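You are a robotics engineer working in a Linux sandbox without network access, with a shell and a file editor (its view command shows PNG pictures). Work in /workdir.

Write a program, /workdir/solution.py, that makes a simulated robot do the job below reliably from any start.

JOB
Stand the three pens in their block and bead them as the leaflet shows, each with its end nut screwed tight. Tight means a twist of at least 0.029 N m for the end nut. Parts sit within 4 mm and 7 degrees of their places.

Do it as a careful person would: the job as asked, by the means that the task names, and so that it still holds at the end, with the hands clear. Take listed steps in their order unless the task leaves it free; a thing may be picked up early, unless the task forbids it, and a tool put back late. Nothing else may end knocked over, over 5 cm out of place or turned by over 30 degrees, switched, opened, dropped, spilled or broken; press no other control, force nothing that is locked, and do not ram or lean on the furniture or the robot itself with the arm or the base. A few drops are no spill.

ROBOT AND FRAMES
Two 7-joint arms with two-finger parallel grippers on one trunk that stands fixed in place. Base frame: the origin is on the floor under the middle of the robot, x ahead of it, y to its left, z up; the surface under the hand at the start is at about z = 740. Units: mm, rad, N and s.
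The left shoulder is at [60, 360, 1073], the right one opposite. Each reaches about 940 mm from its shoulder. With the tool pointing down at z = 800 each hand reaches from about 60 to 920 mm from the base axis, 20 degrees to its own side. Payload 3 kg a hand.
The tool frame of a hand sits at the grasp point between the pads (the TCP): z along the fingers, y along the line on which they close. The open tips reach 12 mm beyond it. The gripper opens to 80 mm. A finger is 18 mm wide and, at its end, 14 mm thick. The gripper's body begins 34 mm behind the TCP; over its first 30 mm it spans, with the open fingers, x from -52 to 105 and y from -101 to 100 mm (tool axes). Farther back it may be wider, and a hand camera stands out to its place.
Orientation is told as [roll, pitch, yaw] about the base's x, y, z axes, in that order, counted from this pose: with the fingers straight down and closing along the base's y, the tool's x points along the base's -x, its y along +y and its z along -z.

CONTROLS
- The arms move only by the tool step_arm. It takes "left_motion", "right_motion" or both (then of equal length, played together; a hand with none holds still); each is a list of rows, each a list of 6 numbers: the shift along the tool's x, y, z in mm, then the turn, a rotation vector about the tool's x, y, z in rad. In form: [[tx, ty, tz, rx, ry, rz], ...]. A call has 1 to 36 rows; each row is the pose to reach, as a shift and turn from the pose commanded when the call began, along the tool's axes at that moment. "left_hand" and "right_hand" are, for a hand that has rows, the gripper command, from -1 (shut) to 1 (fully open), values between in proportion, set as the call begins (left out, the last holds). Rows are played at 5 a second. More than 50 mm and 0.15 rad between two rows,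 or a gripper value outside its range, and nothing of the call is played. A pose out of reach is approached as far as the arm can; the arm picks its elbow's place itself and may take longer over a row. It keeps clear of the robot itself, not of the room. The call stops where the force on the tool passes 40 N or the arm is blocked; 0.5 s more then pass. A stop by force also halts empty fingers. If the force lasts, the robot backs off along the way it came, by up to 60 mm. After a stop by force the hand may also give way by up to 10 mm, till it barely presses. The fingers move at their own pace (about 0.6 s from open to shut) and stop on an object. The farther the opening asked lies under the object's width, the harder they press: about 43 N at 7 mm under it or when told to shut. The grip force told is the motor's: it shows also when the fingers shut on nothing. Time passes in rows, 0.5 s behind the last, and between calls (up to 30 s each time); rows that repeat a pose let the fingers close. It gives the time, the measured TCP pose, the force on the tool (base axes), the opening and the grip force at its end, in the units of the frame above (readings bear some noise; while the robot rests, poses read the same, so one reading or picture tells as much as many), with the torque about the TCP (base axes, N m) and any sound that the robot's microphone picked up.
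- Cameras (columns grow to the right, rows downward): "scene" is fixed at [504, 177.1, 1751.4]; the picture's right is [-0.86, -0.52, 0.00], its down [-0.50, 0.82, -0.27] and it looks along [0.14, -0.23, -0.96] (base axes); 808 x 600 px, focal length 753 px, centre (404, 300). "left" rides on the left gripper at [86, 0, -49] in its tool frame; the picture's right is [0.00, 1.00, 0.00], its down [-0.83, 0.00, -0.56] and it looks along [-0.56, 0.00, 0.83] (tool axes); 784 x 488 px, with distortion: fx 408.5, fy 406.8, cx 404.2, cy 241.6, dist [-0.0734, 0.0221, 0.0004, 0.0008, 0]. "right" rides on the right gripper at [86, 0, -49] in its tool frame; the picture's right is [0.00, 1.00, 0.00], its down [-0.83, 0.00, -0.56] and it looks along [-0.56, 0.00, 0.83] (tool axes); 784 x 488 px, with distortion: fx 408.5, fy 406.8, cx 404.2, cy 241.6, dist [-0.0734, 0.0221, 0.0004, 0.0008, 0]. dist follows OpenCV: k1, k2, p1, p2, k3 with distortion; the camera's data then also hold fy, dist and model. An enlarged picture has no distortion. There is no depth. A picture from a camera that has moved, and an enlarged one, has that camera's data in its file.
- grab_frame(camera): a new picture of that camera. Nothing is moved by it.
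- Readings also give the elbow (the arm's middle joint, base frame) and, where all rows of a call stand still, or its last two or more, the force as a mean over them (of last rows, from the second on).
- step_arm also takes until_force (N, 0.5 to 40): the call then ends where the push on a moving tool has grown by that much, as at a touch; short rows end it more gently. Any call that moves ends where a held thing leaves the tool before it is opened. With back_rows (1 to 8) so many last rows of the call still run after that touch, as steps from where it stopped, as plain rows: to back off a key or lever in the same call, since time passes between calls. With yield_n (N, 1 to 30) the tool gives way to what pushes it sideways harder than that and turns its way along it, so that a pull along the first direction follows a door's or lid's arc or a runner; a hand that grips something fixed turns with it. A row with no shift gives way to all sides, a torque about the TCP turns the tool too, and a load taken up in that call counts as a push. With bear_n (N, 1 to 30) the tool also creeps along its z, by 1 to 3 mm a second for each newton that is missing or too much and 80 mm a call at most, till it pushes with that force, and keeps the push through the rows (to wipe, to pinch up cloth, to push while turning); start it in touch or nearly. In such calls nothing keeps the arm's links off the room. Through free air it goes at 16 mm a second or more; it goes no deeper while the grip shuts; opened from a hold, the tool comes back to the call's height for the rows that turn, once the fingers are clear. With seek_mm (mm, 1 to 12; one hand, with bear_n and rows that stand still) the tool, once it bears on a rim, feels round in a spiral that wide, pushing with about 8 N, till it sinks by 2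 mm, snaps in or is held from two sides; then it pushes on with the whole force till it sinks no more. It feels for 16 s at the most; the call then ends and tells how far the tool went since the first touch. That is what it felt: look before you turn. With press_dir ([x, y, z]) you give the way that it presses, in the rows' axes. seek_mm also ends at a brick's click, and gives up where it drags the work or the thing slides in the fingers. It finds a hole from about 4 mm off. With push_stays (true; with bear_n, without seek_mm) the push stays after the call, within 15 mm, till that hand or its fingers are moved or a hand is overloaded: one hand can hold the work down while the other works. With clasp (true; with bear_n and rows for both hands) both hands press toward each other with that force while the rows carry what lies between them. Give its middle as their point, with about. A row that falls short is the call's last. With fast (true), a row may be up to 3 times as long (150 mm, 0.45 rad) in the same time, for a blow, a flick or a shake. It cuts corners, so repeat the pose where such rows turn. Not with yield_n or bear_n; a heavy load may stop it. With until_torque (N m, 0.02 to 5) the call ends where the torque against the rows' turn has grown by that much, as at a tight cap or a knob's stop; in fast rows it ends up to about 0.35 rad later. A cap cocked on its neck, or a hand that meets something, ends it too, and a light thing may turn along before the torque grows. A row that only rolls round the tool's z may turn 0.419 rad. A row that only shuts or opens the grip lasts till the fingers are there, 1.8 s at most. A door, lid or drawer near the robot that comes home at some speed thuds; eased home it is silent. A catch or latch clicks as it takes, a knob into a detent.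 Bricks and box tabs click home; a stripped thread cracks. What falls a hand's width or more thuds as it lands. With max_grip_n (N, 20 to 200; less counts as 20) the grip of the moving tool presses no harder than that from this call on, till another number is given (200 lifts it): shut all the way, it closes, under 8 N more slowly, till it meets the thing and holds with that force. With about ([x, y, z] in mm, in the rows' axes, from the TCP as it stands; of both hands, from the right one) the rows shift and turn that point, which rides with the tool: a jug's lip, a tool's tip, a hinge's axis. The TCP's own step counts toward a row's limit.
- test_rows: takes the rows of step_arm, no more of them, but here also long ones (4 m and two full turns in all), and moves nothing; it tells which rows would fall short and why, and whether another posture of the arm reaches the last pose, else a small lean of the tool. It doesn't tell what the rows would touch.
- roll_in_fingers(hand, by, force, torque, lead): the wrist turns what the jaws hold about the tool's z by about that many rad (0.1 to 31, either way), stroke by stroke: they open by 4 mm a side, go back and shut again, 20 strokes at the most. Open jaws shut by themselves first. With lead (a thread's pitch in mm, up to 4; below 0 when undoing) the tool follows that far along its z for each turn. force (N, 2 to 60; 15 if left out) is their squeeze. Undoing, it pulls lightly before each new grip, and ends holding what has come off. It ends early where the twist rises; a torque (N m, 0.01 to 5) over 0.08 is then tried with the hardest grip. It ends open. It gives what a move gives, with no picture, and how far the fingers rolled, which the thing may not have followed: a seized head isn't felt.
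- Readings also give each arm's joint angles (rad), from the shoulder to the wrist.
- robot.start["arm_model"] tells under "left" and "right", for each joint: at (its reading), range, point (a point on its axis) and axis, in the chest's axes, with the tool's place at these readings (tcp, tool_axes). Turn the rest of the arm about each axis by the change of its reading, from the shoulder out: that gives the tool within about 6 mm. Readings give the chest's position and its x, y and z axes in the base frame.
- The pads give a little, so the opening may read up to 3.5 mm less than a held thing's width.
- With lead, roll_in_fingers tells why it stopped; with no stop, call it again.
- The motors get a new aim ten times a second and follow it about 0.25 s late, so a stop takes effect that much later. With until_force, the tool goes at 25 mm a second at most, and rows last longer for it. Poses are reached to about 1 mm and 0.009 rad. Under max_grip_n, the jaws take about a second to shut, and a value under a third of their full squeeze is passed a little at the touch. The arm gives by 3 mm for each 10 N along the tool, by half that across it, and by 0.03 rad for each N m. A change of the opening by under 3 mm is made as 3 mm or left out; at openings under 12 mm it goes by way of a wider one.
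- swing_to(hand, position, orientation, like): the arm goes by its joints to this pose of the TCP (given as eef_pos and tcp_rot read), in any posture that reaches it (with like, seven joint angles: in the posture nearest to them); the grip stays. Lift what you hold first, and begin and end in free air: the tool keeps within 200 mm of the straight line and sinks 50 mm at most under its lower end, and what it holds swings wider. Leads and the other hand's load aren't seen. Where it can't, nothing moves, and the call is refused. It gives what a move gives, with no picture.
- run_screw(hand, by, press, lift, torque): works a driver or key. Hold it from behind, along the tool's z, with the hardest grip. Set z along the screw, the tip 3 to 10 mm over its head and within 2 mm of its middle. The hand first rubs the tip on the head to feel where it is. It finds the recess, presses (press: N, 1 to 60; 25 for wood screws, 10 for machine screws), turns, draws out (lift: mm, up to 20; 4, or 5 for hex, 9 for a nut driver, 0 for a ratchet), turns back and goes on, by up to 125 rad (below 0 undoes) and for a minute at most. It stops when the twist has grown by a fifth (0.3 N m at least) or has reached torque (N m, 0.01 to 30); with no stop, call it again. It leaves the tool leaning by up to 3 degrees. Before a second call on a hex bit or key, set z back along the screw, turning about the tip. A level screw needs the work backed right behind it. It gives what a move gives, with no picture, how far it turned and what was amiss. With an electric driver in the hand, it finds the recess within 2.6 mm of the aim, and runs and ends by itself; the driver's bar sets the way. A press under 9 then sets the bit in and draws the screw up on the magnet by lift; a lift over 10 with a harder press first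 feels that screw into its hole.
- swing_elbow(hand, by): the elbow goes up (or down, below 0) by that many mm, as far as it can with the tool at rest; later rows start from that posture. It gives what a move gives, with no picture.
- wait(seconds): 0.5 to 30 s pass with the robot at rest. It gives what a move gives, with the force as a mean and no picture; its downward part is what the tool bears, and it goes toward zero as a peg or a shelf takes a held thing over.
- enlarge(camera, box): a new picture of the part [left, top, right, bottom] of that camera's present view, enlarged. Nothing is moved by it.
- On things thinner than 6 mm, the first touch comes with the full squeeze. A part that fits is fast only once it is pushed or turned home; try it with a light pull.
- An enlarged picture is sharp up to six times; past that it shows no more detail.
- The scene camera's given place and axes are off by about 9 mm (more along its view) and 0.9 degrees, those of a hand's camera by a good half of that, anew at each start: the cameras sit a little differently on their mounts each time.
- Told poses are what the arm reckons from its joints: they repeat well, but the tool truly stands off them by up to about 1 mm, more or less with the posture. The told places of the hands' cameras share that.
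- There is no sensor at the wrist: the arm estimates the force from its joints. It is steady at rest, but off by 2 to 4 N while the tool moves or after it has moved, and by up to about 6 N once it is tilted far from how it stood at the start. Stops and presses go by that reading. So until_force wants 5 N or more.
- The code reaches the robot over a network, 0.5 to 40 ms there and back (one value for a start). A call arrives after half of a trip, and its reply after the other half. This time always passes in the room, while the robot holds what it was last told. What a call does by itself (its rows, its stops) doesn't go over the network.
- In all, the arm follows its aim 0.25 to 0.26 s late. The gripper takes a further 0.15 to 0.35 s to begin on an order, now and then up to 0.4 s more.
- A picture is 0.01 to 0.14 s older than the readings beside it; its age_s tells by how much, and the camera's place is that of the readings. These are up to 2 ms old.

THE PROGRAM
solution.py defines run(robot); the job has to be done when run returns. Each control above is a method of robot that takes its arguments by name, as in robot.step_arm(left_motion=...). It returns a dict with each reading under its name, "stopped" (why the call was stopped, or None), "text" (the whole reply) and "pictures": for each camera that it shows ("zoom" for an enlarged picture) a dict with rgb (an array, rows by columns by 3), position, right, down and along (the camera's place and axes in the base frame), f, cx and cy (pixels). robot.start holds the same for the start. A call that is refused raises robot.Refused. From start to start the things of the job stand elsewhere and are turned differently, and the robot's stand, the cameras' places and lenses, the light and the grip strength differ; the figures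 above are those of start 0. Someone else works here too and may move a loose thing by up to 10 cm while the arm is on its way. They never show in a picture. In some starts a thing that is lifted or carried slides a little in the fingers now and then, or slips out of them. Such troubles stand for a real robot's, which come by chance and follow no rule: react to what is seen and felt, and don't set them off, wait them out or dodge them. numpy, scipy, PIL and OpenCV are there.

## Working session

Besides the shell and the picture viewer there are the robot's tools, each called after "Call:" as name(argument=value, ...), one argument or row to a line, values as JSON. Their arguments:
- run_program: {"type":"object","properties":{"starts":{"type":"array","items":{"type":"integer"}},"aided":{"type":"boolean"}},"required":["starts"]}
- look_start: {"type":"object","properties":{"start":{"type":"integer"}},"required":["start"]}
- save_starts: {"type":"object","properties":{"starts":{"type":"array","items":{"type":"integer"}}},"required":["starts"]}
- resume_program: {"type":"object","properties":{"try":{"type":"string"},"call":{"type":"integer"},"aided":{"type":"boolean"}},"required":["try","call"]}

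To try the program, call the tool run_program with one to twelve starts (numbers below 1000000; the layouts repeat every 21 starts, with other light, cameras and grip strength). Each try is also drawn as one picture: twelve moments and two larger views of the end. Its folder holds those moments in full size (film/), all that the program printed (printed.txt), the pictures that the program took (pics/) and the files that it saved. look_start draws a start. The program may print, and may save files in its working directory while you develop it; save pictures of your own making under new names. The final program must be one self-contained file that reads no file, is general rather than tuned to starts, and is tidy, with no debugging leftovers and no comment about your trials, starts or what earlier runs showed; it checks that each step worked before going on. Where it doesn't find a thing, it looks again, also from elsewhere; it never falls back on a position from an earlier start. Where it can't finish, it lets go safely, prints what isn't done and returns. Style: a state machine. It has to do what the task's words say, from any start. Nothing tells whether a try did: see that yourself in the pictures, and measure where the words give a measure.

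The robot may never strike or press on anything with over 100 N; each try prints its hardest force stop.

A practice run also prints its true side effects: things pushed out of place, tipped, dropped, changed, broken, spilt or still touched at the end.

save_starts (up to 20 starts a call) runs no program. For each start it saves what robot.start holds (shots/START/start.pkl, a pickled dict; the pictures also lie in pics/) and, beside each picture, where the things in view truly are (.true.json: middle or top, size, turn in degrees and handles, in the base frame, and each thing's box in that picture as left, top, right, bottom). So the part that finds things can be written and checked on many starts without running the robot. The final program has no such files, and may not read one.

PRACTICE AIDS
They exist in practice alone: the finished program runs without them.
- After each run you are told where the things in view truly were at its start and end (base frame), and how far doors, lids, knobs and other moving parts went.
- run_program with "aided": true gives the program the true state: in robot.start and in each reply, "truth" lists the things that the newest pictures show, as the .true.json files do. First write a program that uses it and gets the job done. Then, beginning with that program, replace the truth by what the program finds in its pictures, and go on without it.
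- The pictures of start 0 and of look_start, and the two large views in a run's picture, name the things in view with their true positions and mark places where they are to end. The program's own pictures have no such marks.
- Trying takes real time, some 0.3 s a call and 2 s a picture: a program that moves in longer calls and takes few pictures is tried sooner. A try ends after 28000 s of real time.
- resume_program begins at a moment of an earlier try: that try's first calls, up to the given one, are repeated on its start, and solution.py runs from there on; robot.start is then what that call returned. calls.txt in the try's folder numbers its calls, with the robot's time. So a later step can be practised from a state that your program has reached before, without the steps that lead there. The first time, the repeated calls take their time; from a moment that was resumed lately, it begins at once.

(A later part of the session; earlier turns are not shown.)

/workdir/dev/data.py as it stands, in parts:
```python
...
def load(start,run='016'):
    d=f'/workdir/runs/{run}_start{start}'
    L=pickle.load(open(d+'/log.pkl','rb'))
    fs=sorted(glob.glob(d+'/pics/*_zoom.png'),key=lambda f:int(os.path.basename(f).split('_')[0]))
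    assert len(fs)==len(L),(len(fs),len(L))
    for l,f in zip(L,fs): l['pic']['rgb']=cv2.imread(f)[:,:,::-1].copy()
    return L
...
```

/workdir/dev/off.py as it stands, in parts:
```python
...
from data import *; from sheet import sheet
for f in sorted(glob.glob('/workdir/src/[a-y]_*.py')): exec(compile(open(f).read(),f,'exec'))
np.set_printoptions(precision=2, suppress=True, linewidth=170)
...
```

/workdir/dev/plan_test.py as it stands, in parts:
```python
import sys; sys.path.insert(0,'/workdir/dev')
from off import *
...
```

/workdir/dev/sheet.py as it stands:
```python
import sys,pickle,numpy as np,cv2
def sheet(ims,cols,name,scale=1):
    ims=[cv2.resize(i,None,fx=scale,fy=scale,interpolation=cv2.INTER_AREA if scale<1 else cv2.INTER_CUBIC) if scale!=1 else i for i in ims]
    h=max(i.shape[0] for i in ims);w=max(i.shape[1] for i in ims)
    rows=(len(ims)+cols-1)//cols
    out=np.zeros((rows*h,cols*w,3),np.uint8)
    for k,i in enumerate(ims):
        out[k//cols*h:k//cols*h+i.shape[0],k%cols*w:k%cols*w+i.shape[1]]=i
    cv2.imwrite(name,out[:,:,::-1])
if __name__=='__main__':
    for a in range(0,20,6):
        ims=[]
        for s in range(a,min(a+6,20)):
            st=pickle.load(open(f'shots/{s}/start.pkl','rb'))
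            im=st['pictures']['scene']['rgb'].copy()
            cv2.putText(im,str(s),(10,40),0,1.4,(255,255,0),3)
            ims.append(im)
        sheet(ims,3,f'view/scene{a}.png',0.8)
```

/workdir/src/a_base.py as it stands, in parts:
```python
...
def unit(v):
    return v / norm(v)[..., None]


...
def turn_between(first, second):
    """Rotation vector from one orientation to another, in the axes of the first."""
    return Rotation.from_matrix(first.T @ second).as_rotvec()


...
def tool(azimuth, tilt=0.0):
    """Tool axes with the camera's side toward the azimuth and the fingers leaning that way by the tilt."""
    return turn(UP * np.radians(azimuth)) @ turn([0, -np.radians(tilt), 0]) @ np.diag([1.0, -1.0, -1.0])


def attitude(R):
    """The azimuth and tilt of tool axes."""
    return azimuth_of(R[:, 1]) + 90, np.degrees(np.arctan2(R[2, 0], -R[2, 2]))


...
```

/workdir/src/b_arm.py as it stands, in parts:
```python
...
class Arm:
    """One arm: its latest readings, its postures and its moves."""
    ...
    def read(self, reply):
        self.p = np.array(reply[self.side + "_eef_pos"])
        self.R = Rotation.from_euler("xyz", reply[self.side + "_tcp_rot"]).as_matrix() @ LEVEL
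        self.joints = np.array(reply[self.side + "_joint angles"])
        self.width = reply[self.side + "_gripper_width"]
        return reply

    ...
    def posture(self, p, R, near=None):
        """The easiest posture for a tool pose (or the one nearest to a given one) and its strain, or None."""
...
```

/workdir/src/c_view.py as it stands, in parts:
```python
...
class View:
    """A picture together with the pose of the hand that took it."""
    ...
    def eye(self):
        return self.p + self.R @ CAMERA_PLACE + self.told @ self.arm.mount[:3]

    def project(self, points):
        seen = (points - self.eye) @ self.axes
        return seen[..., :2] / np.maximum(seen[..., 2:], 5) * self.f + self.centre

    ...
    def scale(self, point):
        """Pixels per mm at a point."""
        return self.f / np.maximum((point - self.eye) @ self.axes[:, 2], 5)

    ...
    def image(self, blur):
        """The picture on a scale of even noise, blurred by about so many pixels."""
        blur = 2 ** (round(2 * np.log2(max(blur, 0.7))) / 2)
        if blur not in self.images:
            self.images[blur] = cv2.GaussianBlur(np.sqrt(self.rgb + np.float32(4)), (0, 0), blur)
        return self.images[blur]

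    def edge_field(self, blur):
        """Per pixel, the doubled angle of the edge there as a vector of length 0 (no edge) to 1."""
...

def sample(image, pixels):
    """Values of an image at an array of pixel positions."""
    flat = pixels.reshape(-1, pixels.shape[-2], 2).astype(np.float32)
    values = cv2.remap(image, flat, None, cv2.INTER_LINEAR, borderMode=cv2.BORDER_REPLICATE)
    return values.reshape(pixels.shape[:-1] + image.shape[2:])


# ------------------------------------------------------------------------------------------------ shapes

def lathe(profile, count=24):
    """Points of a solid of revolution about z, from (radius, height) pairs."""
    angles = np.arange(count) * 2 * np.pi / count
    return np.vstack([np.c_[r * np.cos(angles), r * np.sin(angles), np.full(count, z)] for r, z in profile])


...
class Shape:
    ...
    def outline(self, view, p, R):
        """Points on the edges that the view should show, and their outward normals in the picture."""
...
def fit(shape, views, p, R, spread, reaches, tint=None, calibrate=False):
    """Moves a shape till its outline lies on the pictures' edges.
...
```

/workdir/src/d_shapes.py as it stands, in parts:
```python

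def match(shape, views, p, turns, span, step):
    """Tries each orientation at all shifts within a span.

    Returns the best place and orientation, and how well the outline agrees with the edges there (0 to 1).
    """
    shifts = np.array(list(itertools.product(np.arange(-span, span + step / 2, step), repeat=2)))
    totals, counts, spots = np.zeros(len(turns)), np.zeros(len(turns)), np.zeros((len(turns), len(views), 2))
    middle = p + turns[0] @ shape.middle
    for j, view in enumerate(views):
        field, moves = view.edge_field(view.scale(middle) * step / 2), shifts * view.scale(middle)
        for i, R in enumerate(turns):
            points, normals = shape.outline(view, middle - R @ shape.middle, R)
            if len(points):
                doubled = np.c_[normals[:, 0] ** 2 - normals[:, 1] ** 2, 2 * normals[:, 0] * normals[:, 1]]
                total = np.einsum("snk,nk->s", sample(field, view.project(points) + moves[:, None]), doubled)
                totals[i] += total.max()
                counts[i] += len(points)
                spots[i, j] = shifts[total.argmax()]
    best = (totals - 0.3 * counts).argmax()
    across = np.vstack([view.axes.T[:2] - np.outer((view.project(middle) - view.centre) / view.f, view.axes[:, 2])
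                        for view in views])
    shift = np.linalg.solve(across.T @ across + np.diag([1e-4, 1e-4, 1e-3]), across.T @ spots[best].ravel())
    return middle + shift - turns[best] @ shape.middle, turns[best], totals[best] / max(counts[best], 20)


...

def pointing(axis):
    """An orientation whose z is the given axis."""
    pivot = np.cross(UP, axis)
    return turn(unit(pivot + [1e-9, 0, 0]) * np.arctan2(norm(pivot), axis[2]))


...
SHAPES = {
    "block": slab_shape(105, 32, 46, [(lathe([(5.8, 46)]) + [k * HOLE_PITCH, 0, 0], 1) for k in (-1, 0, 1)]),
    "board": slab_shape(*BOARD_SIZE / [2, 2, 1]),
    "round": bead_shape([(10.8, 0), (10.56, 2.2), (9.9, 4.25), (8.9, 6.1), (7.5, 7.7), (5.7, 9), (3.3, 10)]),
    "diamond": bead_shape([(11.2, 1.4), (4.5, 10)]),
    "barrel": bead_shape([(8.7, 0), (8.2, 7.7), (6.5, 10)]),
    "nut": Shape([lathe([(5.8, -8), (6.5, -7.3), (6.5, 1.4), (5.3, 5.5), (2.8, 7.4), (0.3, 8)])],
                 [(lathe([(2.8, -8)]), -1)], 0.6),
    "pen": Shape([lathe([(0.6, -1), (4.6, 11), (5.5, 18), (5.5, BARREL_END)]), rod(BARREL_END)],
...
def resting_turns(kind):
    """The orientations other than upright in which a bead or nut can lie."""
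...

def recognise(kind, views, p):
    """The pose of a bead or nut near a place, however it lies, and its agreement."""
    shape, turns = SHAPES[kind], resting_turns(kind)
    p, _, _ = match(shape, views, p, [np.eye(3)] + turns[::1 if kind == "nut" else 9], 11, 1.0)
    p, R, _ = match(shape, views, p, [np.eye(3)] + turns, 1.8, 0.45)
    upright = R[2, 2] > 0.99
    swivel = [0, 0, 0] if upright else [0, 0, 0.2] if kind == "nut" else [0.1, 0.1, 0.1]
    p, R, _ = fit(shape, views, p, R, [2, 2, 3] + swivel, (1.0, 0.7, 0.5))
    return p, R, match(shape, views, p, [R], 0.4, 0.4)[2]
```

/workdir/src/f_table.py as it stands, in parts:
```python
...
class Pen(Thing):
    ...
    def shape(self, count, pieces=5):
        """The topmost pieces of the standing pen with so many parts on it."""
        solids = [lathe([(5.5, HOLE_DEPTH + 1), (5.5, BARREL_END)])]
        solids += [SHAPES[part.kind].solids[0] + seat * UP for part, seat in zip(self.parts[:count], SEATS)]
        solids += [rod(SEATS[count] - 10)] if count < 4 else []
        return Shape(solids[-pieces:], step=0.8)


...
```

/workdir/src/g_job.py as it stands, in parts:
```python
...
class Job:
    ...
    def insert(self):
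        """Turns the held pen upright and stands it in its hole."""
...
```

```bash
cd /workdir && cat > dev/rv.py <<'EOF'
# views of a run
import sys,pickle,glob,os,numpy as np,cv2
sys.path.insert(0,'/workdir/dev')
from sheet import sheet
for f in sorted(glob.glob('/workdir/src/[a-y]_*.py')): exec(compile(open(f).read(),f,'exec'))
np.set_printoptions(precision=2, suppress=True, linewidth=170)
class FA: pass
class Run:
    def __init__(s,name):
        s.d=glob.glob('/workdir/runs/'+name+'*')[0] if not os.path.isdir('/workdir/runs/'+name) else '/workdir/runs/'+name
        s.P=pickle.load(open(s.d+'/pics.pkl','rb'))
        s.files=sorted(glob.glob(s.d+'/pics/*_zoom.png'),key=lambda f:int(os.path.basename(f).split('_')[0]))
    def view(s,i):
        d=s.P[i]; v=View.__new__(View); a=FA(); a.mount=d['mount'].copy(); a.gains=d['gains']; a.side=d['side']
        v.arm=a; v.rgb=cv2.imread(s.files[i])[:,:,::-1].copy(); v.told_f=d['f']; v.centre=d['centre']; v.size=np.array(v.rgb.shape[1::-1])
        v.told=d['told']; v.p=d['p']; v.R=d['R']; v.opening=d['opening']; v.images={}; v.fields={}; v.n=d['n']; v.i=i
        return v
    def at(s,n,k=1):
        """the last k views up to call n"""
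        idx=[i for i,d in enumerate(s.P) if d['n']<=n][-k:]
        return [s.view(i) for i in idx]
def draw(v,shape,p,R,im=None,col=(0,255,0)):
    im=v.rgb.copy() if im is None else im
    X,n=shape.outline(v,p,R)
    for u in v.project(X): cv2.circle(im,(int(round(u[0]*8)),int(round(u[1]*8))),8,col,-1,cv2.LINE_AA,3)
    return im
def show(ims,cols=2,sc=0.5,name='a'): sheet(ims,cols,f'/workdir/view/{name}.png',sc)
if __name__=='__main__':
    r=Run(sys.argv[1]); ims=[]
    for a in sys.argv[4:]:
        n,k=(a.split(':')+['1'])[:2]
        for v in r.at(int(n),int(k)):
            im=v.rgb.copy(); cv2.putText(im,str(v.n),(5,25),0,0.9,(255,255,0),2); ims.append(im)
    show(ims,int(sys.argv[2]),float(sys.argv[3]))
EOF
python3 - <<'EOF'
import sys; sys.path.insert(0,'/workdir/dev')
from rv import *
r=Run('018_start2'); q=Run('018_start3')
print(len(r.P),len(r.files))
ims=[v.rgb for v in r.at(209,2)+r.at(343,2)+q.at(209,2)+q.at(197,1)+q.at(309,1)+q.at(195,1)]
show(ims,3,0.6)
EOF
```

```text
115 115
```

View /workdir/view/a.png

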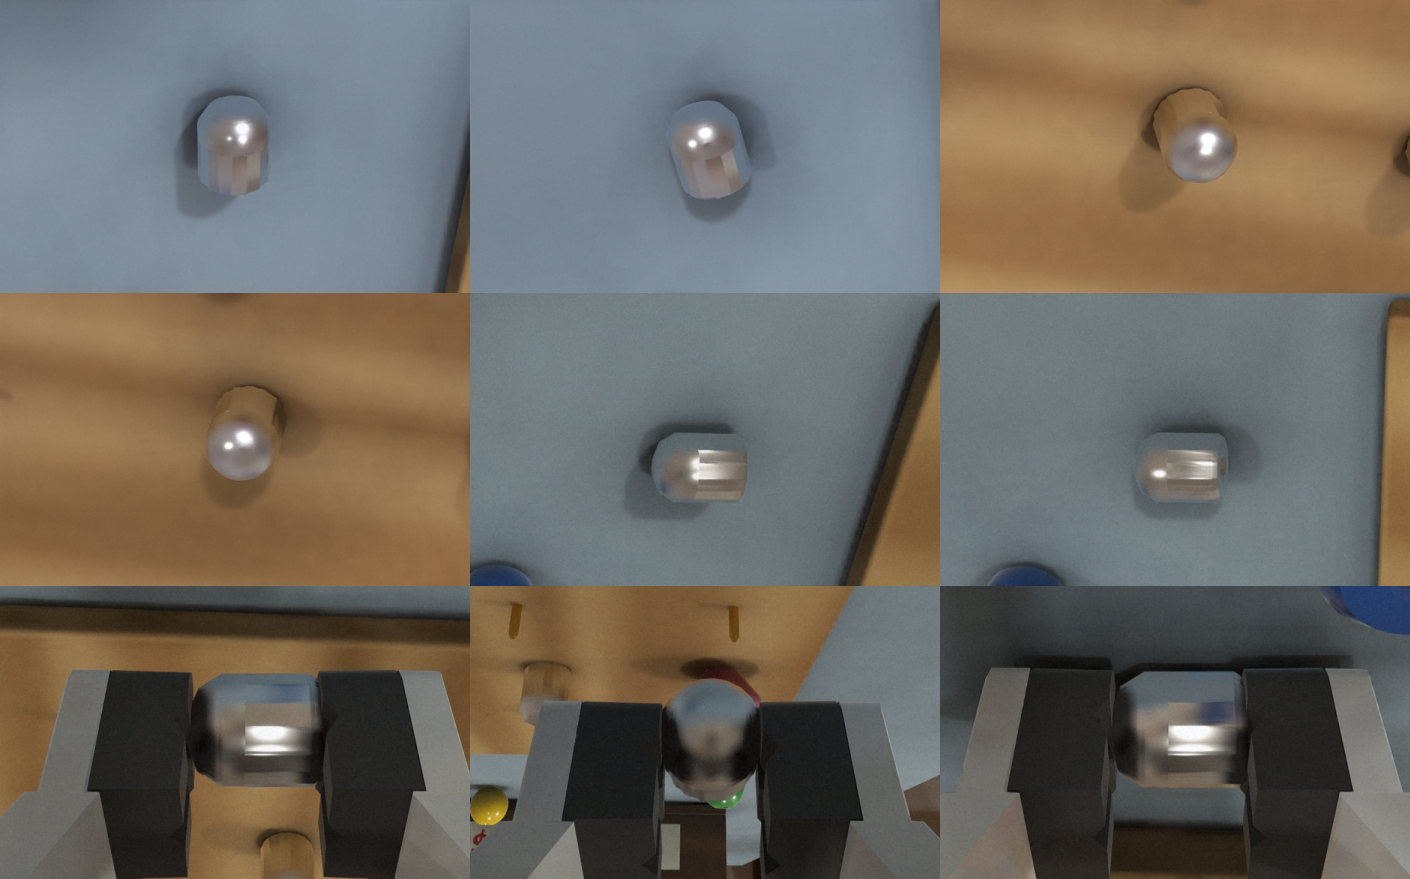

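```bash
cd /workdir && cat > dev/t1.py <<'EOF'
import sys; sys.path.insert(0,'/workdir/dev')
from rv import *
class FakeRobot: start=pickle.load(open('/workdir/shots/3/start.pkl','rb'))
a=Arm(FakeRobot,'right')
print(a.limits)
for tilt in (-25,0,15,30,45):
  for az in (-83,-113,-53):
    r,s=a.posture(np.array([705,-260,768.]),tool(az,tilt)); print(tilt,az,None if r is None else r[:7],s)
EOF
python3 dev/t1.py; sed -n 305,322p runs/018_start3/calls.txt; ls runs/018_start3/film
```

```text
[[-2.86  2.86]
 [-1.73  1.73]
 [-2.86  2.86]
 [ 0.1   3.04]
 [-2.86  2.86]
 [-0.58  3.12]
 [-3.65  2.08]]
-25 -83 [-0.08  0.8   0.18  1.72  0.48  0.72 -2.03] 0.548895238682883
-25 -113 [-0.11  0.76  0.25  1.88  0.61  0.38 -1.67] 0.6394304805415559
-25 -53 [ 0.01  0.88  0.07  1.52  0.36  1.02 -2.39] 0.5194886028092777
0 -83 [ 0.13  0.77  0.02  1.77 -0.02  0.61 -1.52] 0.4258424718765922
0 -113 [ 0.16  0.77 -0.01  1.77  0.01  0.61 -1.02] 0.4161686606607479
0 -53 [ 0.16  0.77 -0.    1.77  0.    0.61 -2.06] 0.4410442689342257
15 -83 [ 0.29  0.78 -0.11  1.74 -0.3   0.67 -1.24] 0.4654196531881188
15 -113 [ 0.25  0.83 -0.06  1.62 -0.22  0.86 -0.8 ] 0.4407644869407221
15 -53 [ 0.29  0.75 -0.12  1.85 -0.35  0.46 -1.7 ] 0.5014280352220729
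30 -83 [ 0.38  0.83 -0.15  1.67 -0.57  0.82 -0.98] 0.551362899422606
30 -113 [ 0.33  0.93 -0.09  1.43 -0.37  1.14 -0.7 ] 0.49979404199463784
30 -53 [ 0.4   0.76 -0.22  1.86 -0.81  0.46 -1.24] 0.7018302364132306
45 -83 [ 0.5   0.91 -0.21  1.58 -0.72  1.01 -0.84] 0.6470404282933434
45 -113 [ 0.38  1.1  -0.1   1.16 -0.48  1.46 -0.66] 0.61821599128252
45 -53 [ 0.43  0.78 -0.19  1.83 -1.23  0.64 -0.84] 0.9373651768672027
305 392.7 s step_arm
306 394.2 s step_arm
307 394.2 s enlarge
308 395.8 s step_arm
309 395.9 s enlarge
310 397.2 s step_arm
311 399.3 s step_arm
312 401.6 s step_arm
313 402.8 s step_arm
314 403.9 s step_arm
315 405.0 s step_arm
316 405.8 s step_arm
317 406.7 s step_arm
318 408.1 s step_arm
319 409.6 s step_arm
320 410.6 s step_arm
321 415.0 s swing_to
322 416.0 s step_arm
00_0s.png
01_24s.png
02_41s.png
03_65s.png
04_94s.png
05_124s.png
06_149s.png
07_185s.png
08_232s.png
09_290s.png
10_341s.png
11_416s.png
```

```bash
cd /workdir && cat > solution.py <<'EOF'
def run(robot):
    print("\n".join(l for l in robot.start["text"].split("\n") if "left" not in l[:6])[:1500])
    r=robot.wait(seconds=1)
    print(r["right_eef_pos"], r["right_tcp_rot"], r["right_ft_force"])
    robot.grab_frame(camera="scene")
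EOF
```

```text
(no output)
```

Call:
resume_program(
  try="runs/018_start3",
  call=313,
)

```text
start 3: the program ran to its end; ended at 404 s after 2 calls; force stops 0; side effects: bp black nut is still touched; picture: runs/019_start3/film.png
truly, at the start (base frame, mm): pen block middle [747.0, 192.0, 763.0], turned 1.0 degrees; pink pen middle [848.0, 367.0, 759.0], turned -105.0 degrees; white round bead middle [600.0, -300.0, 750.0], turned 164.0 degrees; red diamond bead middle [849.0, 96.0, 750.0], turned 42.0 degrees; yellow round bead middle [789.0, 118.0, 750.0], turned -93.0 degrees; teal pen middle [835.0, 317.0, 759.0], turned -105.0 degrees; blue barrel bead middle [747.0, -288.0, 750.0], turned -35.0 degrees; white diamond bead middle [719.0, 82.0, 750.0], turned 144.0 degrees; green round bead middle [663.0, 34.0, 750.0], turned 23.0 degrees; black pen middle [861.0, 415.0, 759.0], turned -105.0 degrees; orange round bead middle [811.0, -273.0, 750.0], turned -52.0 degrees; purple barrel bead middle [835.0, 263.0, 750.0], turned 16.0 degrees; pink diamond bead middle [689.0, -148.0, 758.0], turned -85.0 degrees; end nut middle [739.0, -144.0, 756.0], turned -85.0 degrees; end nut middle [735.0, -96.0, 756.0], turned -85.0 degrees; end nut middle [762.0, -249.0, 746.0], turned -82.0 degrees
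truly, at the end (base frame, mm): pen block middle [747.0, 192.0, 763.0], turned 1.0 degrees; pink pen middle [848.0, 367.0, 759.0], turned -105.0 degrees; red diamond bead middle [849.0, 96.0, 750.0], turned 42.0 degrees; yellow round bead middle [789.0, 118.0, 750.0], turned -93.0 degrees; teal pen middle [835.0, 317.0, 759.0], turned -105.0 degrees; blue barrel bead middle [747.0, -288.0, 750.0], turned -35.0 degrees; white diamond bead middle [719.0, 82.0, 750.0], turned 144.0 degrees; green round bead middle [663.0, 34.0, 750.0], turned 23.0 degrees; black pen middle [861.0, 415.0, 759.0], turned -105.0 degrees; orange round bead middle [811.0, -273.0, 750.0], turned -52.0 degrees; purple barrel bead middle [835.0, 263.0, 750.0], turned 16.0 degrees; pink diamond bead middle [689.0, -148.0, 758.0], turned -85.0 degrees; end nut middle [739.0, -144.0, 756.0], turned -85.0 degrees; end nut middle [735.0, -96.0, 756.0], turned -85.0 degrees; end nut middle [714.0, -259.0, 783.0], turned -178.0 degrees; bead board middle [737.0, -120.0, 748.0], turned -85.0 degrees
time: 402.8
right_eef_pos: [705.5, -260.8, 789.3]
right_tcp_rot: [-0.005, 0.785, -3.026]
right_ft_force: [1.0, 1.7, 0.6]
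right_torque: [-0.12, 0.24, -0.07]
right_gripper_width: 12.1
right_grip_force: 20.8
right_joint angles: [0.265, 0.81, -0.124, 2.129, -0.042, -0.578, -2.998]
right_elbow: [337.9, -295.0, 1232.1]
right hand out of reach, approached as far as the arm can: row 2 (row 2: joint 6 at its end (1 is at the shoulder); short by 23.0 mm and 0.0 rad)
right joints allow a turn about the tool's z of: [5.411, -0.873]
chest position: [0.0, -0.1, 1073.0]
chest axes: [[1.0, 0.0, 0.0], [0.0, 1.0, 0.0], [0.0, 0.0, 1.0]]
[705.5, -260.6, 789.3] [-0.005, 0.785, -3.026] [1.1, 1.7, 0.6]
```

```bash
cd /workdir && python3 - <<'EOF'
import re
p='src/c_view.py'; s=open(p).read()
i=s.index('def match(') if 'def match(' in s else None
print(i, [f for f in ('src/c_view.py','src/d_shapes.py') if 'def match(' in open(f).read()])
EOF
head -c 600 src/d_shapes.py; cat dev/data.py; grep -n "tag" dev/e10.py | head
```

```text
None ['src/d_shapes.py']

def match(shape, views, p, turns, span, step):
    """Tries each orientation at all shifts within a span.

    Returns the best place and orientation, and how well the outline agrees with the edges there (0 to 1).
    """
    shifts = np.array(list(itertools.product(np.arange(-span, span + step / 2, step), repeat=2)))
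    totals, counts, spots = np.zeros(len(turns)), np.zeros(len(turns)), np.zeros((len(turns), len(views), 2))
    middle = p + turns[0] @ shape.middle
    for j, view in enumerate(views):
        field, moves = view.edge_field(view.scale(middle) * step / 2), shifts * view.scale(import pickle,glob,os,cv2,numpy as np
def load(start,run='016'):
    d=f'/workdir/runs/{run}_start{start}'
    L=pickle.load(open(d+'/log.pkl','rb'))
    fs=sorted(glob.glob(d+'/pics/*_zoom.png'),key=lambda f:int(os.path.basename(f).split('_')[0]))
    assert len(fs)==len(L),(len(fs),len(L))
    for l,f in zip(L,fs): l['pic']['rgb']=cv2.imread(f)[:,:,::-1].copy()
    return L
STARTS=[50,52,55,56,62,46,42]
6:        LOG.append(dict(side=arm.side,pic={k:v for k,v in pic.items() if k!='rgb'},shape=pic['rgb'].shape,p=arm.p,R=arm.R,w=arm.width,tag=TAG[0]))
26:    def shot(a,tag,pts=None,margin=12):
27:        TAG[0]=tag; a.look(pts,margin); LOG[-1]['truth']=dict(T); LOG[-1]['p2']=rb.last.get(a.side+'_eef_pos')
```

```bash
cd /workdir && python3 - <<'EOF'
p='src/d_shapes.py'; s=open(p).read()
a=s.index('def match('); b=s.index('def pointing(')
s=s[:a]+'''def match(shape, views, p, turns, span, step):
    """Tries each orientation at all shifts within a span along x, y and z.

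    Returns the best place and orientation, and how well the outline agrees with the edges there (0 to 1).
    """
    counts = np.ceil(np.divide(span, step)).astype(int)
    shifts = (np.indices(2 * counts + 1).reshape(3, -1).T - counts) * np.divide(span, np.maximum(counts, 1))
    middle, layers = p + turns[0] @ shape.middle, []
    for view in views:
        pitch = view.scale(middle) * step
        cells = (view.project(middle + shifts) - view.project(middle)) / pitch
        low = np.floor(cells.min(axis=0))
        lattice = np.indices(np.int32(np.ceil(cells.max(axis=0)) - low + 1)).T + low
        layers.append((view, view.edge_field(pitch / 2), lattice * pitch, cells - low))
    best = (-np.inf, p, turns[0], 0.0)
    for R in turns:
        totals, count = np.zeros(len(shifts)), 0
        for view, field, moves, cells in layers:
            points, normals = shape.outline(view, middle - R @ shape.middle, R)
            if len(points):
                doubled = np.float32(np.c_[normals[:, 0] ** 2 - normals[:, 1] ** 2, 2 * normals.prod(axis=1)])
                edges = sample(field, np.float32(view.project(points)) + np.float32(moves[:, :, None]))
                totals += sample(edges.reshape(*moves.shape[:2], -1) @ doubled.ravel(), cells)
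                count += len(points)
        if totals.max() - 0.3 * count > best[0]:
            place = middle + shifts[totals.argmax()] - R @ shape.middle
            best = (totals.max() - 0.3 * count, place, R, totals.max() / max(count, 20))
    return best[1:]


def locate(shape, views, p, turns, span, spread):
    """The pose of a shape that lies within a span of p in one of some orientations, and its agreement."""
    p, R, _ = match(shape, views, p, turns, span, shape.step)
    p, R, _ = fit(shape, views, p, R, spread, shape.step * np.array([1.6, 1.2, 0.8, 0.6]))
    return p, R, match(shape, views, p, [R], np.full(3, 0.2), shape.step / 2)[2]


'''+s[b:]
a=s.index('def recognise(')
s=s[:a]+'''def recognise(kind, views, p):
    """The pose of a bead or nut near a place, however it lies, and its agreement."""
    shape, turns = SHAPES[kind], resting_turns(kind)
    p, R, _ = match(shape, views, p, [np.eye(3)] + turns[::1 if kind == "nut" else 9], (11, 11, 8), shape.step)
    p, R, _ = match(shape, views, p, [np.eye(3)] + turns, (1.2, 1.2, 1.6), 0.45)
    swivel = [0, 0, 0] if R[2, 2] > 0.99 else [0, 0, 0.2] if kind == "nut" else [0.1, 0.1, 0.1]
    return locate(shape, views, p, [R], (0, 0, 0), [1, 1, 2] + swivel)

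'''
s=s.replace("[(lathe([(2.8, -8)]), -1)], 0.6)","[(lathe([(2.8, -8)]), -1)], 0.5)")
open(p,'w').write(s)
p='src/c_view.py'; s=open(p).read()
old=s[s.index('def sample('):s.index('# ------------------------------------------------------------------------------------------------ shapes')]
new='''def sample(image, pixels):
    """Values of an image at an array of pixel positions."""
    count = pixels.size // 2
    flat = np.zeros((count // 1024 + 1, 1024, 2), np.float32)
    flat.reshape(-1, 2)[:count] = pixels.reshape(-1, 2)
    values = cv2.remap(image, flat, None, cv2.INTER_LINEAR, borderMode=cv2.BORDER_REPLICATE)
    return values.reshape((-1,) + image.shape[2:])[:count].reshape(pixels.shape[:-1] + image.shape[2:])


'''
s=s.replace(old,new); open(p,'w').write(s)
EOF
cat > dev/t2.py <<'EOF'
import sys,re,time; sys.path.insert(0,'/workdir/dev')
from rv import *
for name in sys.argv[1:]:
    r=Run(name)
    for l in open(r.d+'/dev_log.txt'):
        m=re.match(r'\[(\d+) .*recognise (\w+) \[(.*?)\] moved \[(.*?)\].*agree (\S+) \| (.*) err \[(.*?)\] tilt (\d+)',l)
        if m:
            n=int(m[1]); f=lambda s:np.array(s.split(),float)
            spot=f(m[3])-f(m[4]); truth=f(m[3])-f(m[7])
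            t=time.time(); p,R,g=recognise(m[2],r.at(n,2),spot)
            print(n,m[2],m[6],'old',m[5],f(m[7]),'new %.2f'%g,(p-truth).round(1),(R[:,2]*100).round(),'%.1fs'%(time.time()-t))
EOF
python3 dev/t2.py 018_start2 018_start3
```

```text
106 round yellow round bead old 0.91 [ 0.7 -0.7  1.2] new 0.84 [ 0.6 -0.7  1. ] [79. 59. 16.] 1.6s
113 barrel purple barrel bead old 0.85 [ 1.2 -0.4  0.9] new 0.75 [ 1.1 -0.4  0.1] [  0.  -0. 100.] 1.6s
119 round green round bead old 0.85 [ 1.5 -0.5  1.1] new 0.72 [ 0.9 -0.8  1.1] [  0.   0. 100.] 1.6s
126 round white diamond bead old 0.57 [ 0.7 -1.1  2. ] new 0.64 [ 0.9 -1.2  1.3] [56. 57. 60.] 1.5s
126 diamond white diamond bead old 0.74 [ 1.2 -0.7  2.2] new 0.60 [ 0.2 -1.4  2.2] [ -0.  -0. 100.] 1.5s
133 diamond red diamond bead old 0.89 [ 0.3 -1.2  1.7] new 0.85 [ 0.3 -1.2  1.7] [  0.  -0. 100.] 1.5s
139 round white round bead old 0.92 [ 0.5 -0.5  1.9] new 0.87 [ 0.3 -0.6  1.7] [85. 46. 26.] 1.6s
145 diamond pink diamond bead old 0.89 [ 0.9 -0.9  1.3] new 0.80 [ 0.9 -0.9  1.3] [  0.  -0. 100.] 1.5s
151 barrel blue barrel bead old 0.84 [ 1.5 -1.3  0.9] new 0.77 [ 1.6 -1.3  0.8] [  0.  -0. 100.] 1.4s
157 round orange round bead old 0.87 [ 0.1 -1.4  1.7] new 0.85 [-0.6 -1.5  1.7] [95. 27. 17.] 1.4s
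163 nut white diamond bead old 0.33 [ 77.7 -61.5   4.2] new 0.37 [ 80.1 -52.7  11.3] [  0. 100.   0.] 0.9s
169 nut end nut old 0.70 [ 1.3 -0.6  0.5] new 0.57 [ 1.4 -0.6  0.4] [  0.  -0. 100.] 0.9s
175 nut end nut old 0.77 [ 0.8 -0.7  2.2] new 0.50 [ 0.4 -0.9  2.5] [ -0. 100.  -0.] 0.8s
181 nut end nut old 0.74 [ 0.8 -0.5  0.9] new 0.61 [ 0.8 -0.5  0.9] [ -0.   0. 100.] 0.8s
209 nut end nut old 0.41 [ 2.8 -0.5  1.8] new 0.53 [ 0.3 -0.8  1.7] [-99. -14.   0.] 0.8s
247 nut white diamond bead old 0.43 [ 80.7 -52.4  10.9] new 0.37 [ 80.9 -52.5  10.6] [ -0. 100.  -0.] 1.0s
253 nut white diamond bead old 0.33 [ 77.4 -61.6   4.6] new 0.36 [ 80.8 -52.7  10.6] [  3. 100.   0.] 0.9s
259 nut end nut old 0.72 [ 0.2 -1.   1.4] new 0.48 [ 0.1 -1.   1.4] [-99. -14.  -0.] 0.8s
266 nut black pen old 0.02 [212.8 146.4  -2.6] new 0.01 [218.7 146.4  -6.3] [-18.  98.  -0.] 0.8s
337 nut end nut old 0.77 [ 0.5 -0.6  1.5] new 0.65 [ 0.5 -0.6  1.4] [  0.   0. 100.] 0.9s
343 nut end nut old 0.32 [ 0.4 -0.7 10.7] new 0.61 [ 0.1 -0.7  1.8] [  0.   0. 100.] 0.8s
349 nut end nut old 0.40 [ 2.7 -0.6  1.2] new 0.46 [ 0.1 -0.9  1.7] [-99. -14.   0.] 0.8s
103 barrel purple barrel bead old 0.78 [-0.9 -0.6  2.5] new 0.68 [-0.9 -0.6  2.5] [ -0.  -0. 100.] 1.4s
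109 round yellow round bead old 0.88 [-0.4  0.5  1.2] new 0.80 [-0.1  0.4  1.1] [ 50. -28.  82.] 1.5s
115 diamond red diamond bead old 0.86 [-0.5  0.1  1.9] new 0.80 [-0.7  0.2  1.7] [  0.  -0. 100.] 1.5s
121 round white diamond bead old 0.62 [-1.2 -0.4  1.6] new 0.61 [-0.9 -0.5  1.1] [ -0.  -0. 100.] 1.5s
121 diamond white diamond bead old 0.91 [-1.  -0.5  1.7] new 0.76 [-1.  -0.5  1.9] [ -0.  -0. 100.] 1.5s
127 round green round bead old 0.86 [-1.1 -0.1  2.1] new 0.75 [-1.1 -0.1  2.1] [ -0.   0. 100.] 1.7s
134 diamond pink diamond bead old 0.84 [-0.9  0.1  1.1] new 0.83 [-0.9  0.1  1.1] [  0.   0. 100.] 1.5s
140 round orange round bead old 0.89 [-1.2  0.4  1.1] new 0.89 [-1.2  0.4  1.1] [  0.  -0. 100.] 1.5s
146 barrel blue barrel bead old 0.85 [-0.7 -0.1  0.7] new 0.81 [-0.7 -0.1  0.8] [ -0.   0. 100.] 1.4s
152 round white round bead old 0.92 [-0.8  1.   0.9] new 0.81 [-0.6  1.1  0.9] [ -0.   0. 100.] 1.4s
158 nut end nut old 0.69 [-0.3  0.6  0.7] new 0.48 [-0.5  0.4  0.5] [ -0.   0. 100.] 0.9s
164 nut orange round bead old 0.21 [110.2 108.2   1.5] new 0.31 [109.7 122.7   9.1] [ -0. 100.  -0.] 0.8s
170 nut end nut old 0.70 [0.1 0.8 0.7] new 0.59 [0.  0.8 0.8] [99. 13.  0.] 0.8s
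176 nut orange round bead old 0.25 [119.  147.   -0.2] new 0.13 [110.  152.    9.1] [  -3. -100.    0.] 0.8s
182 nut end nut old 0.62 [-1.  -0.1  1.4] new 0.53 [-1.  -0.1  1.4] [  0.  -0. 100.] 0.9s
209 nut end nut old 0.24 [-0.5 -0.2  3.8] new 0.49 [-0.5  0.7  0.7] [ 15. -99.  -0.] 0.7s
282 nut end nut old 0.62 [-0.6  0.1  1. ] new 0.50 [-0.7  0.1  1. ] [  0.  -0. 100.] 0.9s
288 nut end nut old 0.73 [-0.6  0.4  0.8] new 0.54 [-0.6  0.4  0.8] [ -0.   0. 100.] 0.9s
294 nut end nut old 0.66 [-1.3  0.4  1.1] new 0.51 [-1.3  0.4  1.1] [ 11. -99.   0.] 0.8s
```

```bash
cd /workdir && python3 - <<'EOF'
p='src/d_shapes.py'; s=open(p).read()
s=s.replace('''        low = np.floor(cells.min(axis=0))
        lattice = np.indices(np.int32(np.ceil(cells.max(axis=0)) - low + 1)).T + low
''','''        low = np.floor(cells.min(axis=0)) - 1
        lattice = np.indices(np.int32(np.ceil(cells.max(axis=0)) - low + 2)).T + low
''')
s=s.replace('''                totals += sample(edges.reshape(*moves.shape[:2], -1) @ doubled.ravel(), cells)
''','''                scores = edges.reshape(*moves.shape[:2], -1) @ doubled.ravel()
                totals += sample(0.1 * scores + 0.9 * cv2.dilate(scores, np.ones((3, 3))), cells)
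''')
s=s.replace("[R], np.full(3, 0.2), shape.step / 2)[2]","[R], (0, 0, 0), shape.step / 2)[2]")
s=s.replace('''    """Tries each orientation at all shifts within a span along x, y and z.
''','''    """Tries each orientation at all shifts within a span along x, y and z; each view may be off by a step.
''')
open(p,'w').write(s)
EOF
python3 dev/t2.py 018_start2 018_start3 | cut -c1-150
```

```text
106 round yellow round bead old 0.91 [ 0.7 -0.7  1.2] new 0.88 [ 0.8 -0.6  1.4] [ -0.   0. 100.] 1.7s
113 barrel purple barrel bead old 0.85 [ 1.2 -0.4  0.9] new 0.84 [ 1.2 -0.4 -0.1] [ -0.  -0. 100.] 1.6s
119 round green round bead old 0.85 [ 1.5 -0.5  1.1] new 0.79 [ 0.9 -0.8  1.1] [  0.   0. 100.] 1.7s
126 round white diamond bead old 0.57 [ 0.7 -1.1  2. ] new 0.67 [ 0.7 -1.1  2.2] [84.  1. 55.] 1.6s
126 diamond white diamond bead old 0.74 [ 1.2 -0.7  2.2] new 0.70 [ 0.2 -1.4  2.2] [ -0.  -0. 100.] 1.6s
133 diamond red diamond bead old 0.89 [ 0.3 -1.2  1.7] new 0.89 [ 0.3 -1.2  1.7] [  0.  -0. 100.] 1.6s
139 round white round bead old 0.92 [ 0.5 -0.5  1.9] new 0.90 [ 0.5 -0.5  1.9] [  0.  -0. 100.] 1.6s
145 diamond pink diamond bead old 0.89 [ 0.9 -0.9  1.3] new 0.88 [ 0.9 -0.9  1.3] [  0.  -0. 100.] 1.6s
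151 barrel blue barrel bead old 0.84 [ 1.5 -1.3  0.9] new 0.83 [ 1.6 -1.3  0.8] [  0.  -0. 100.] 1.6s
157 round orange round bead old 0.87 [ 0.1 -1.4  1.7] new 0.87 [-0.1 -1.4  1.7] [ -0.  -0. 100.] 1.6s
163 nut white diamond bead old 0.33 [ 77.7 -61.5   4.2] new 0.37 [ 80.9 -52.5  10.7] [  1. 100.   0.] 1.1s
169 nut end nut old 0.70 [ 1.3 -0.6  0.5] new 0.64 [ 1.4 -0.6  0.5] [ -0.  -0. 100.] 1.0s
175 nut end nut old 0.77 [ 0.8 -0.7  2.2] new 0.56 [ 0.6 -0.6  2.2] [-14.  99.   0.] 1.0s
181 nut end nut old 0.74 [ 0.8 -0.5  0.9] new 0.66 [ 0.8 -0.5  0.9] [ -0.   0. 100.] 1.0s
209 nut end nut old 0.41 [ 2.8 -0.5  1.8] new 0.56 [ 0.4 -0.8  1.6] [-99. -14.  -0.] 1.0s
247 nut white diamond bead old 0.43 [ 80.7 -52.4  10.9] new 0.37 [ 80.9 -52.5  10.6] [ -0. 100.  -0.] 1.2s
253 nut white diamond bead old 0.33 [ 77.4 -61.6   4.6] new 0.36 [ 80.8 -52.7  10.6] [  3. 100.   0.] 1.1s
259 nut end nut old 0.72 [ 0.2 -1.   1.4] new 0.51 [ 0.1 -1.   1.4] [-99. -14.  -0.] 0.9s
266 nut black pen old 0.02 [212.8 146.4  -2.6] new 0.01 [214.1 145.3  -9.7] [-95. -32.  -0.] 1.2s
337 nut end nut old 0.77 [ 0.5 -0.6  1.5] new 0.69 [ 0.5 -0.6  1.4] [ -0.   0. 100.] 1.0s
343 nut end nut old 0.32 [ 0.4 -0.7 10.7] new 0.64 [ 0.1 -0.7  1.9] [  0.   0. 100.] 1.0s
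349 nut end nut old 0.40 [ 2.7 -0.6  1.2] new 0.48 [ 0.2 -0.9  1.5] [-99. -14.  -0.] 0.9s
103 barrel purple barrel bead old 0.78 [-0.9 -0.6  2.5] new 0.77 [-0.9 -0.6  2.5] [ -0.  -0. 100.] 1.6s
109 round yellow round bead old 0.88 [-0.4  0.5  1.2] new 0.85 [-0.5  0.5  1.1] [  0.   0. 100.] 1.7s
115 diamond red diamond bead old 0.86 [-0.5  0.1  1.9] new 0.86 [-0.7  0.2  1.7] [  0.  -0. 100.] 1.6s
121 round white diamond bead old 0.62 [-1.2 -0.4  1.6] new 0.63 [-0.9 -0.5  1.1] [ -0.  -0. 100.] 1.7s
121 diamond white diamond bead old 0.91 [-1.  -0.5  1.7] new 0.89 [-1.  -0.5  1.9] [ -0.  -0. 100.] 1.7s
127 round green round bead old 0.86 [-1.1 -0.1  2.1] new 0.85 [-1.1 -0.1  2.1] [ -0.   0. 100.] 1.8s
134 diamond pink diamond bead old 0.84 [-0.9  0.1  1.1] new 0.84 [-0.9  0.1  1.1] [  0.   0. 100.] 1.6s
140 round orange round bead old 0.89 [-1.2  0.4  1.1] new 0.89 [-1.2  0.4  1.1] [  0.  -0. 100.] 1.8s
146 barrel blue barrel bead old 0.85 [-0.7 -0.1  0.7] new 0.84 [-0.7 -0.1  0.8] [ -0.   0. 100.] 1.6s
152 round white round bead old 0.92 [-0.8  1.   0.9] new 0.90 [-0.6  1.1  0.9] [ -0.   0. 100.] 1.7s
158 nut end nut old 0.69 [-0.3  0.6  0.7] new 0.57 [-0.5  0.4  0.5] [ -0.   0. 100.] 1.1s
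164 nut orange round bead old 0.21 [110.2 108.2   1.5] new 0.33 [109.4 122.7   9.4] [  0. 100.  -0.] 1.1s
170 nut end nut old 0.70 [0.1 0.8 0.7] new 0.59 [0.  0.8 0.8] [99. 13.  0.] 0.9s
176 nut orange round bead old 0.25 [119.  147.   -0.2] new 0.17 [110.9 157.4   8. ] [-15.  99.  -0.] 1.1s
182 nut end nut old 0.62 [-1.  -0.1  1.4] new 0.53 [-1.  -0.1  1.4] [  0.  -0. 100.] 1.1s
209 nut end nut old 0.24 [-0.5 -0.2  3.8] new 0.49 [-0.5  0.7  0.7] [ 15. -99.  -0.] 0.9s
282 nut end nut old 0.62 [-0.6  0.1  1. ] new 0.50 [-0.7  0.1  1. ] [  0.  -0. 100.] 1.1s
288 nut end nut old 0.73 [-0.6  0.4  0.8] new 0.64 [-0.6  0.4  0.8] [ -0.   0. 100.] 1.0s
294 nut end nut old 0.66 [-1.3  0.4  1.1] new 0.51 [-1.3  0.4  1.1] [ 11. -99.   0.] 0.9s
```

```bash
cd /workdir && python3 - <<'EOF'
import sys; sys.path.insert(0,'/workdir/dev')
from rv import *
r=Run('018_start2')
V=r.at(126,2); ims=[]
for kind in('round','diamond'):
    p,R,g=recognise(kind,V,np.array([826,-76,753.])); ims+=[draw(v,SHAPES[kind],p,R) for v in V]
ims+=[v.rgb for v in r.at(163,2)]
show(ims,2,0.7)
EOF
```

```text
(no output)
```

View /workdir/view/a.png

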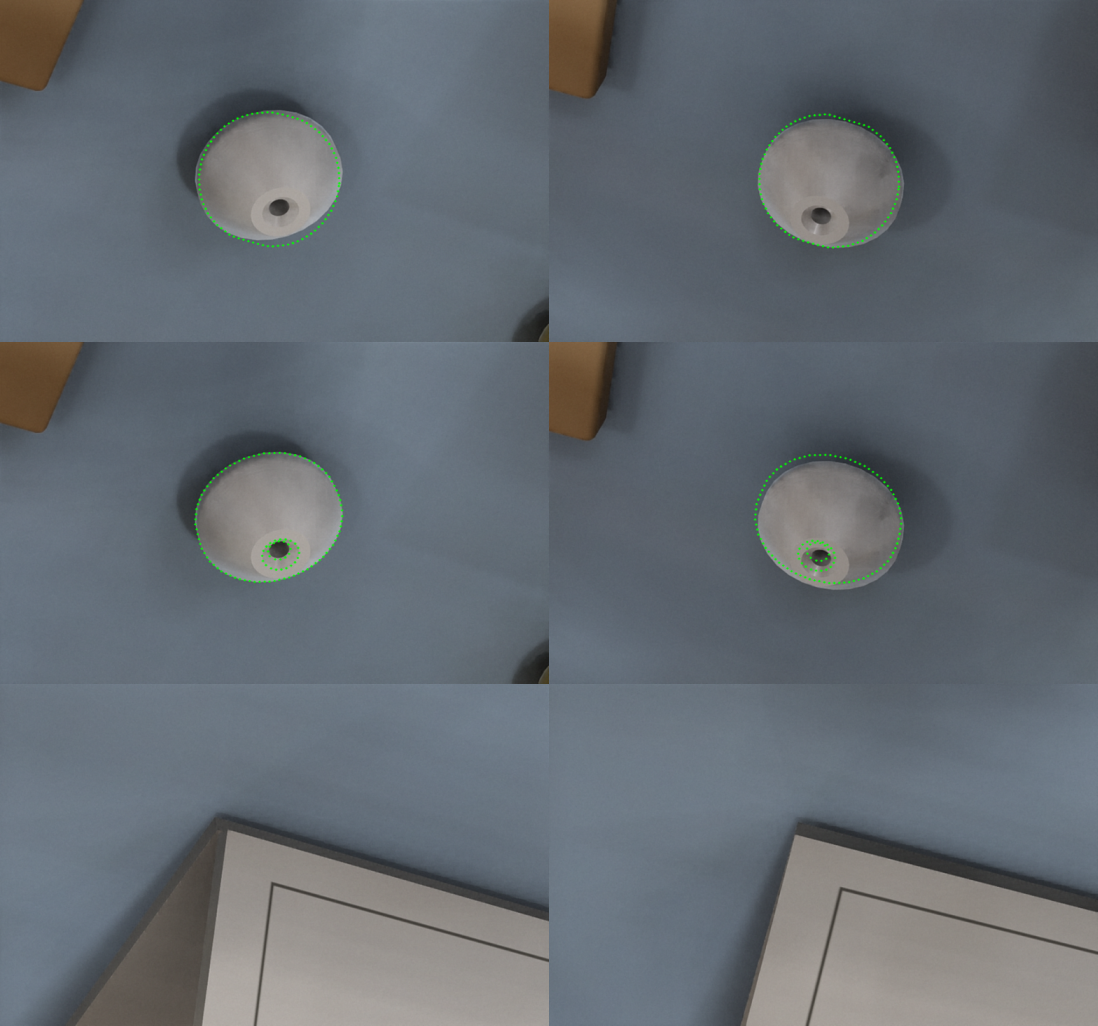

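```bash
cd /workdir && cat > dev/t3.py <<'EOF'
import sys,re,time,json; sys.path.insert(0,'/workdir/dev')
from rv import *
for name in sys.argv[1:]:
    r=Run(name)
    for l in open(r.d+'/dev_log.txt'):
        m=re.match(r'\[(\d+) .*recognise (\w+) \[(.*?)\] moved \[(.*?)\] axis \[(.*?)\].*agree (\S+) \| (.*) err \[(.*?)\] tilt (\d+)',l)
        if m and float(m[6])>0.68:
            n=int(m[1]); f=lambda s:np.array(s.split(),float)
            p=f(m[3]); R=pointing(unit(f(m[5]))); V=r.at(n,2); out=[]
            for v in V:
                q,_,g=locate(SHAPES[m[2]],[v],p,[R],(2,2,0),[2,2,0,0,0,0]); out.append(((v.project(q)-v.project(p))/v.scale(p),g))
            ages=[json.load(open(r.files[v.i][:-3]+'json')).get('age_s') for v in V]
            print(n,V[0].arm.side,m[2],p.round(),np.round(attitude(V[0].R)),'disparity',(out[1][0]-out[0][0]).round(2),'%.2f %.2f'%(out[0][1],out[1][1]),ages,'dR',(turn_between(V[0].R,V[1].R)*1e3).round(1))
EOF
python3 dev/t3.py 018_start2 018_start3 | cut -c1-170; cat runs/018_start2/pics/003_zoom.json
```

```text
106 right round [843.  -5. 751.] [204.  -0.] disparity [-0.02  0.78] 0.93 0.91 [0.049, 0.034] dR [-6.8  6.1  0.9]
113 right barrel [602. -21. 751.] [212.   0.] disparity [0.26 0.86] 0.90 0.90 [0.024, 0.032] dR [-0.7 -0.4 -0.2]
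119 right round [662. -36. 751.] [208.  -0.] disparity [-0.03  0.84] 0.91 0.87 [0.024, 0.042] dR [-0.1 -0.3  0.1]
126 right diamond [828. -76. 752.] [200.  -0.] disparity [0.17 1.07] 0.93 0.90 [0.043, 0.054] dR [-0.6 -0.1 -6.8]
133 right diamond [ 640. -122.  752.] [202.  -0.] disparity [-0.    0.54] 0.91 0.90 [0.04, 0.041] dR [-4.5  5.6  0.9]
139 right round [ 616. -182.  752.] [198.   0.] disparity [0.02 0.63] 0.94 0.94 [0.049, 0.05] dR [-5.3 -8.  -0. ]
145 right diamond [ 707. -241.  759.] [190.   0.] disparity [-0.03  0.61] 0.92 0.87 [0.032, 0.05] dR [-9.3  2.8 -6. ]
151 right barrel [ 788. -377.  751.] [179.  -0.] disparity [0.21 0.8 ] 0.89 0.88 [0.047, 0.031] dR [-4.1 -3.9  1.5]
157 right round [ 832. -400.  752.] [177.  -0.] disparity [-0.05  0.84] 0.91 0.90 [0.055, 0.03] dR [ 7.6  3.7 -7.8]
169 right nut [ 755. -191.  756.] [194.   0.] disparity [-0.11  0.92] 0.78 0.69 [0.034, 0.052] dR [-0.3  0.2 -0.2]
175 right nut [ 801. -271.  756.] [187.  -0.] disparity [-0.01  0.68] 0.67 0.68 [0.051, 0.036] dR [-10.7   4.2  -1.2]
181 right nut [ 757. -238.  757.] [190.   0.] disparity [-0.05  0.76] 0.74 0.70 [0.05, 0.028] dR [-6.8 -4.9  1. ]
259 right nut [ 724. -361.  747.] [180.  -0.] disparity [0.17 1.15] 0.51 0.60 [0.029, 0.031] dR [ 1.4 -0.9  2.7]
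337 right nut [ 756. -191.  758.] [194.  -0.] disparity [-0.09  0.6 ] 0.79 0.71 [0.039, 0.024] dR [ 0.  -0.1  0. ]
103 left barrel [834. 262. 752.] [173.   0.] disparity [ 0.11 -0.94] 0.86 0.87 [0.063, 0.07] dR [-2.9 -7.8  2. ]
109 left round [789. 118. 751.] [161.   0.] disparity [-0.04 -0.98] 0.89 0.88 [0.072, 0.087] dR [-3.5 -7.3  1.8]
115 left diamond [848.  96. 752.] [161.   0.] disparity [ 0.07 -0.74] 0.87 0.88 [0.067, 0.064] dR [ 0.4  0.  -0.3]
121 left diamond [718.  82. 752.] [157.   0.] disparity [-0.04 -0.78] 0.91 0.94 [0.088, 0.078] dR [-7.   4.4  8.6]
127 left round [662.  34. 752.] [152.   0.] disparity [-0.05 -0.74] 0.88 0.91 [0.075, 0.072] dR [0.5 0.4 8.5]
134 right diamond [ 688. -148.  759.] [199.   0.] disparity [ 0.03 -0.43] 0.88 0.86 [0.093, 0.067] dR [ 2.7  0.  -6.5]
140 right round [ 810. -273.  751.] [186.   0.] disparity [ 0.06 -0.06] 0.91 0.87 [0.069, 0.076] dR [-1.   0.7 -8.1]
146 right barrel [ 746. -288.  751.] [186.  -0.] disparity [ 0.06 -0.32] 0.87 0.85 [0.079, 0.087] dR [-0.   8.7  2. ]
152 right round [ 599. -299.  751.] [186.   0.] disparity [ 0.07 -0.66] 0.92 0.92 [0.077, 0.084] dR [-7.6  0.4 -0.9]
158 right nut [ 739. -143.  757.] [198.  -0.] disparity [-0.09 -0.69] 0.65 0.63 [0.073, 0.073] dR [-2.2  0.9  2.4]
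170 right nut [ 762. -248.  747.] [189.   0.] disparity [-0.04 -0.07] 0.62 0.58 [0.083, 0.09] dR [ 0.5 -0.1 -0.8]
288 right nut [ 738. -144.  757.] [198.  -0.] disparity [-0.08 -0.46] 0.68 0.64 [0.097, 0.074] dR [-0.3  8.7 12.7]
{"position": [565.3, -380.9, 1122.1], "right": [-0.0032, 1.0, -0.0031], "down": [0.9119, 0.0042, 0.4104], "along": [0.4104, -0.0016, -0.9119], "f": 381.8, "cx": 405.2, "cy": 242.1, "age_s": 0.034}
```

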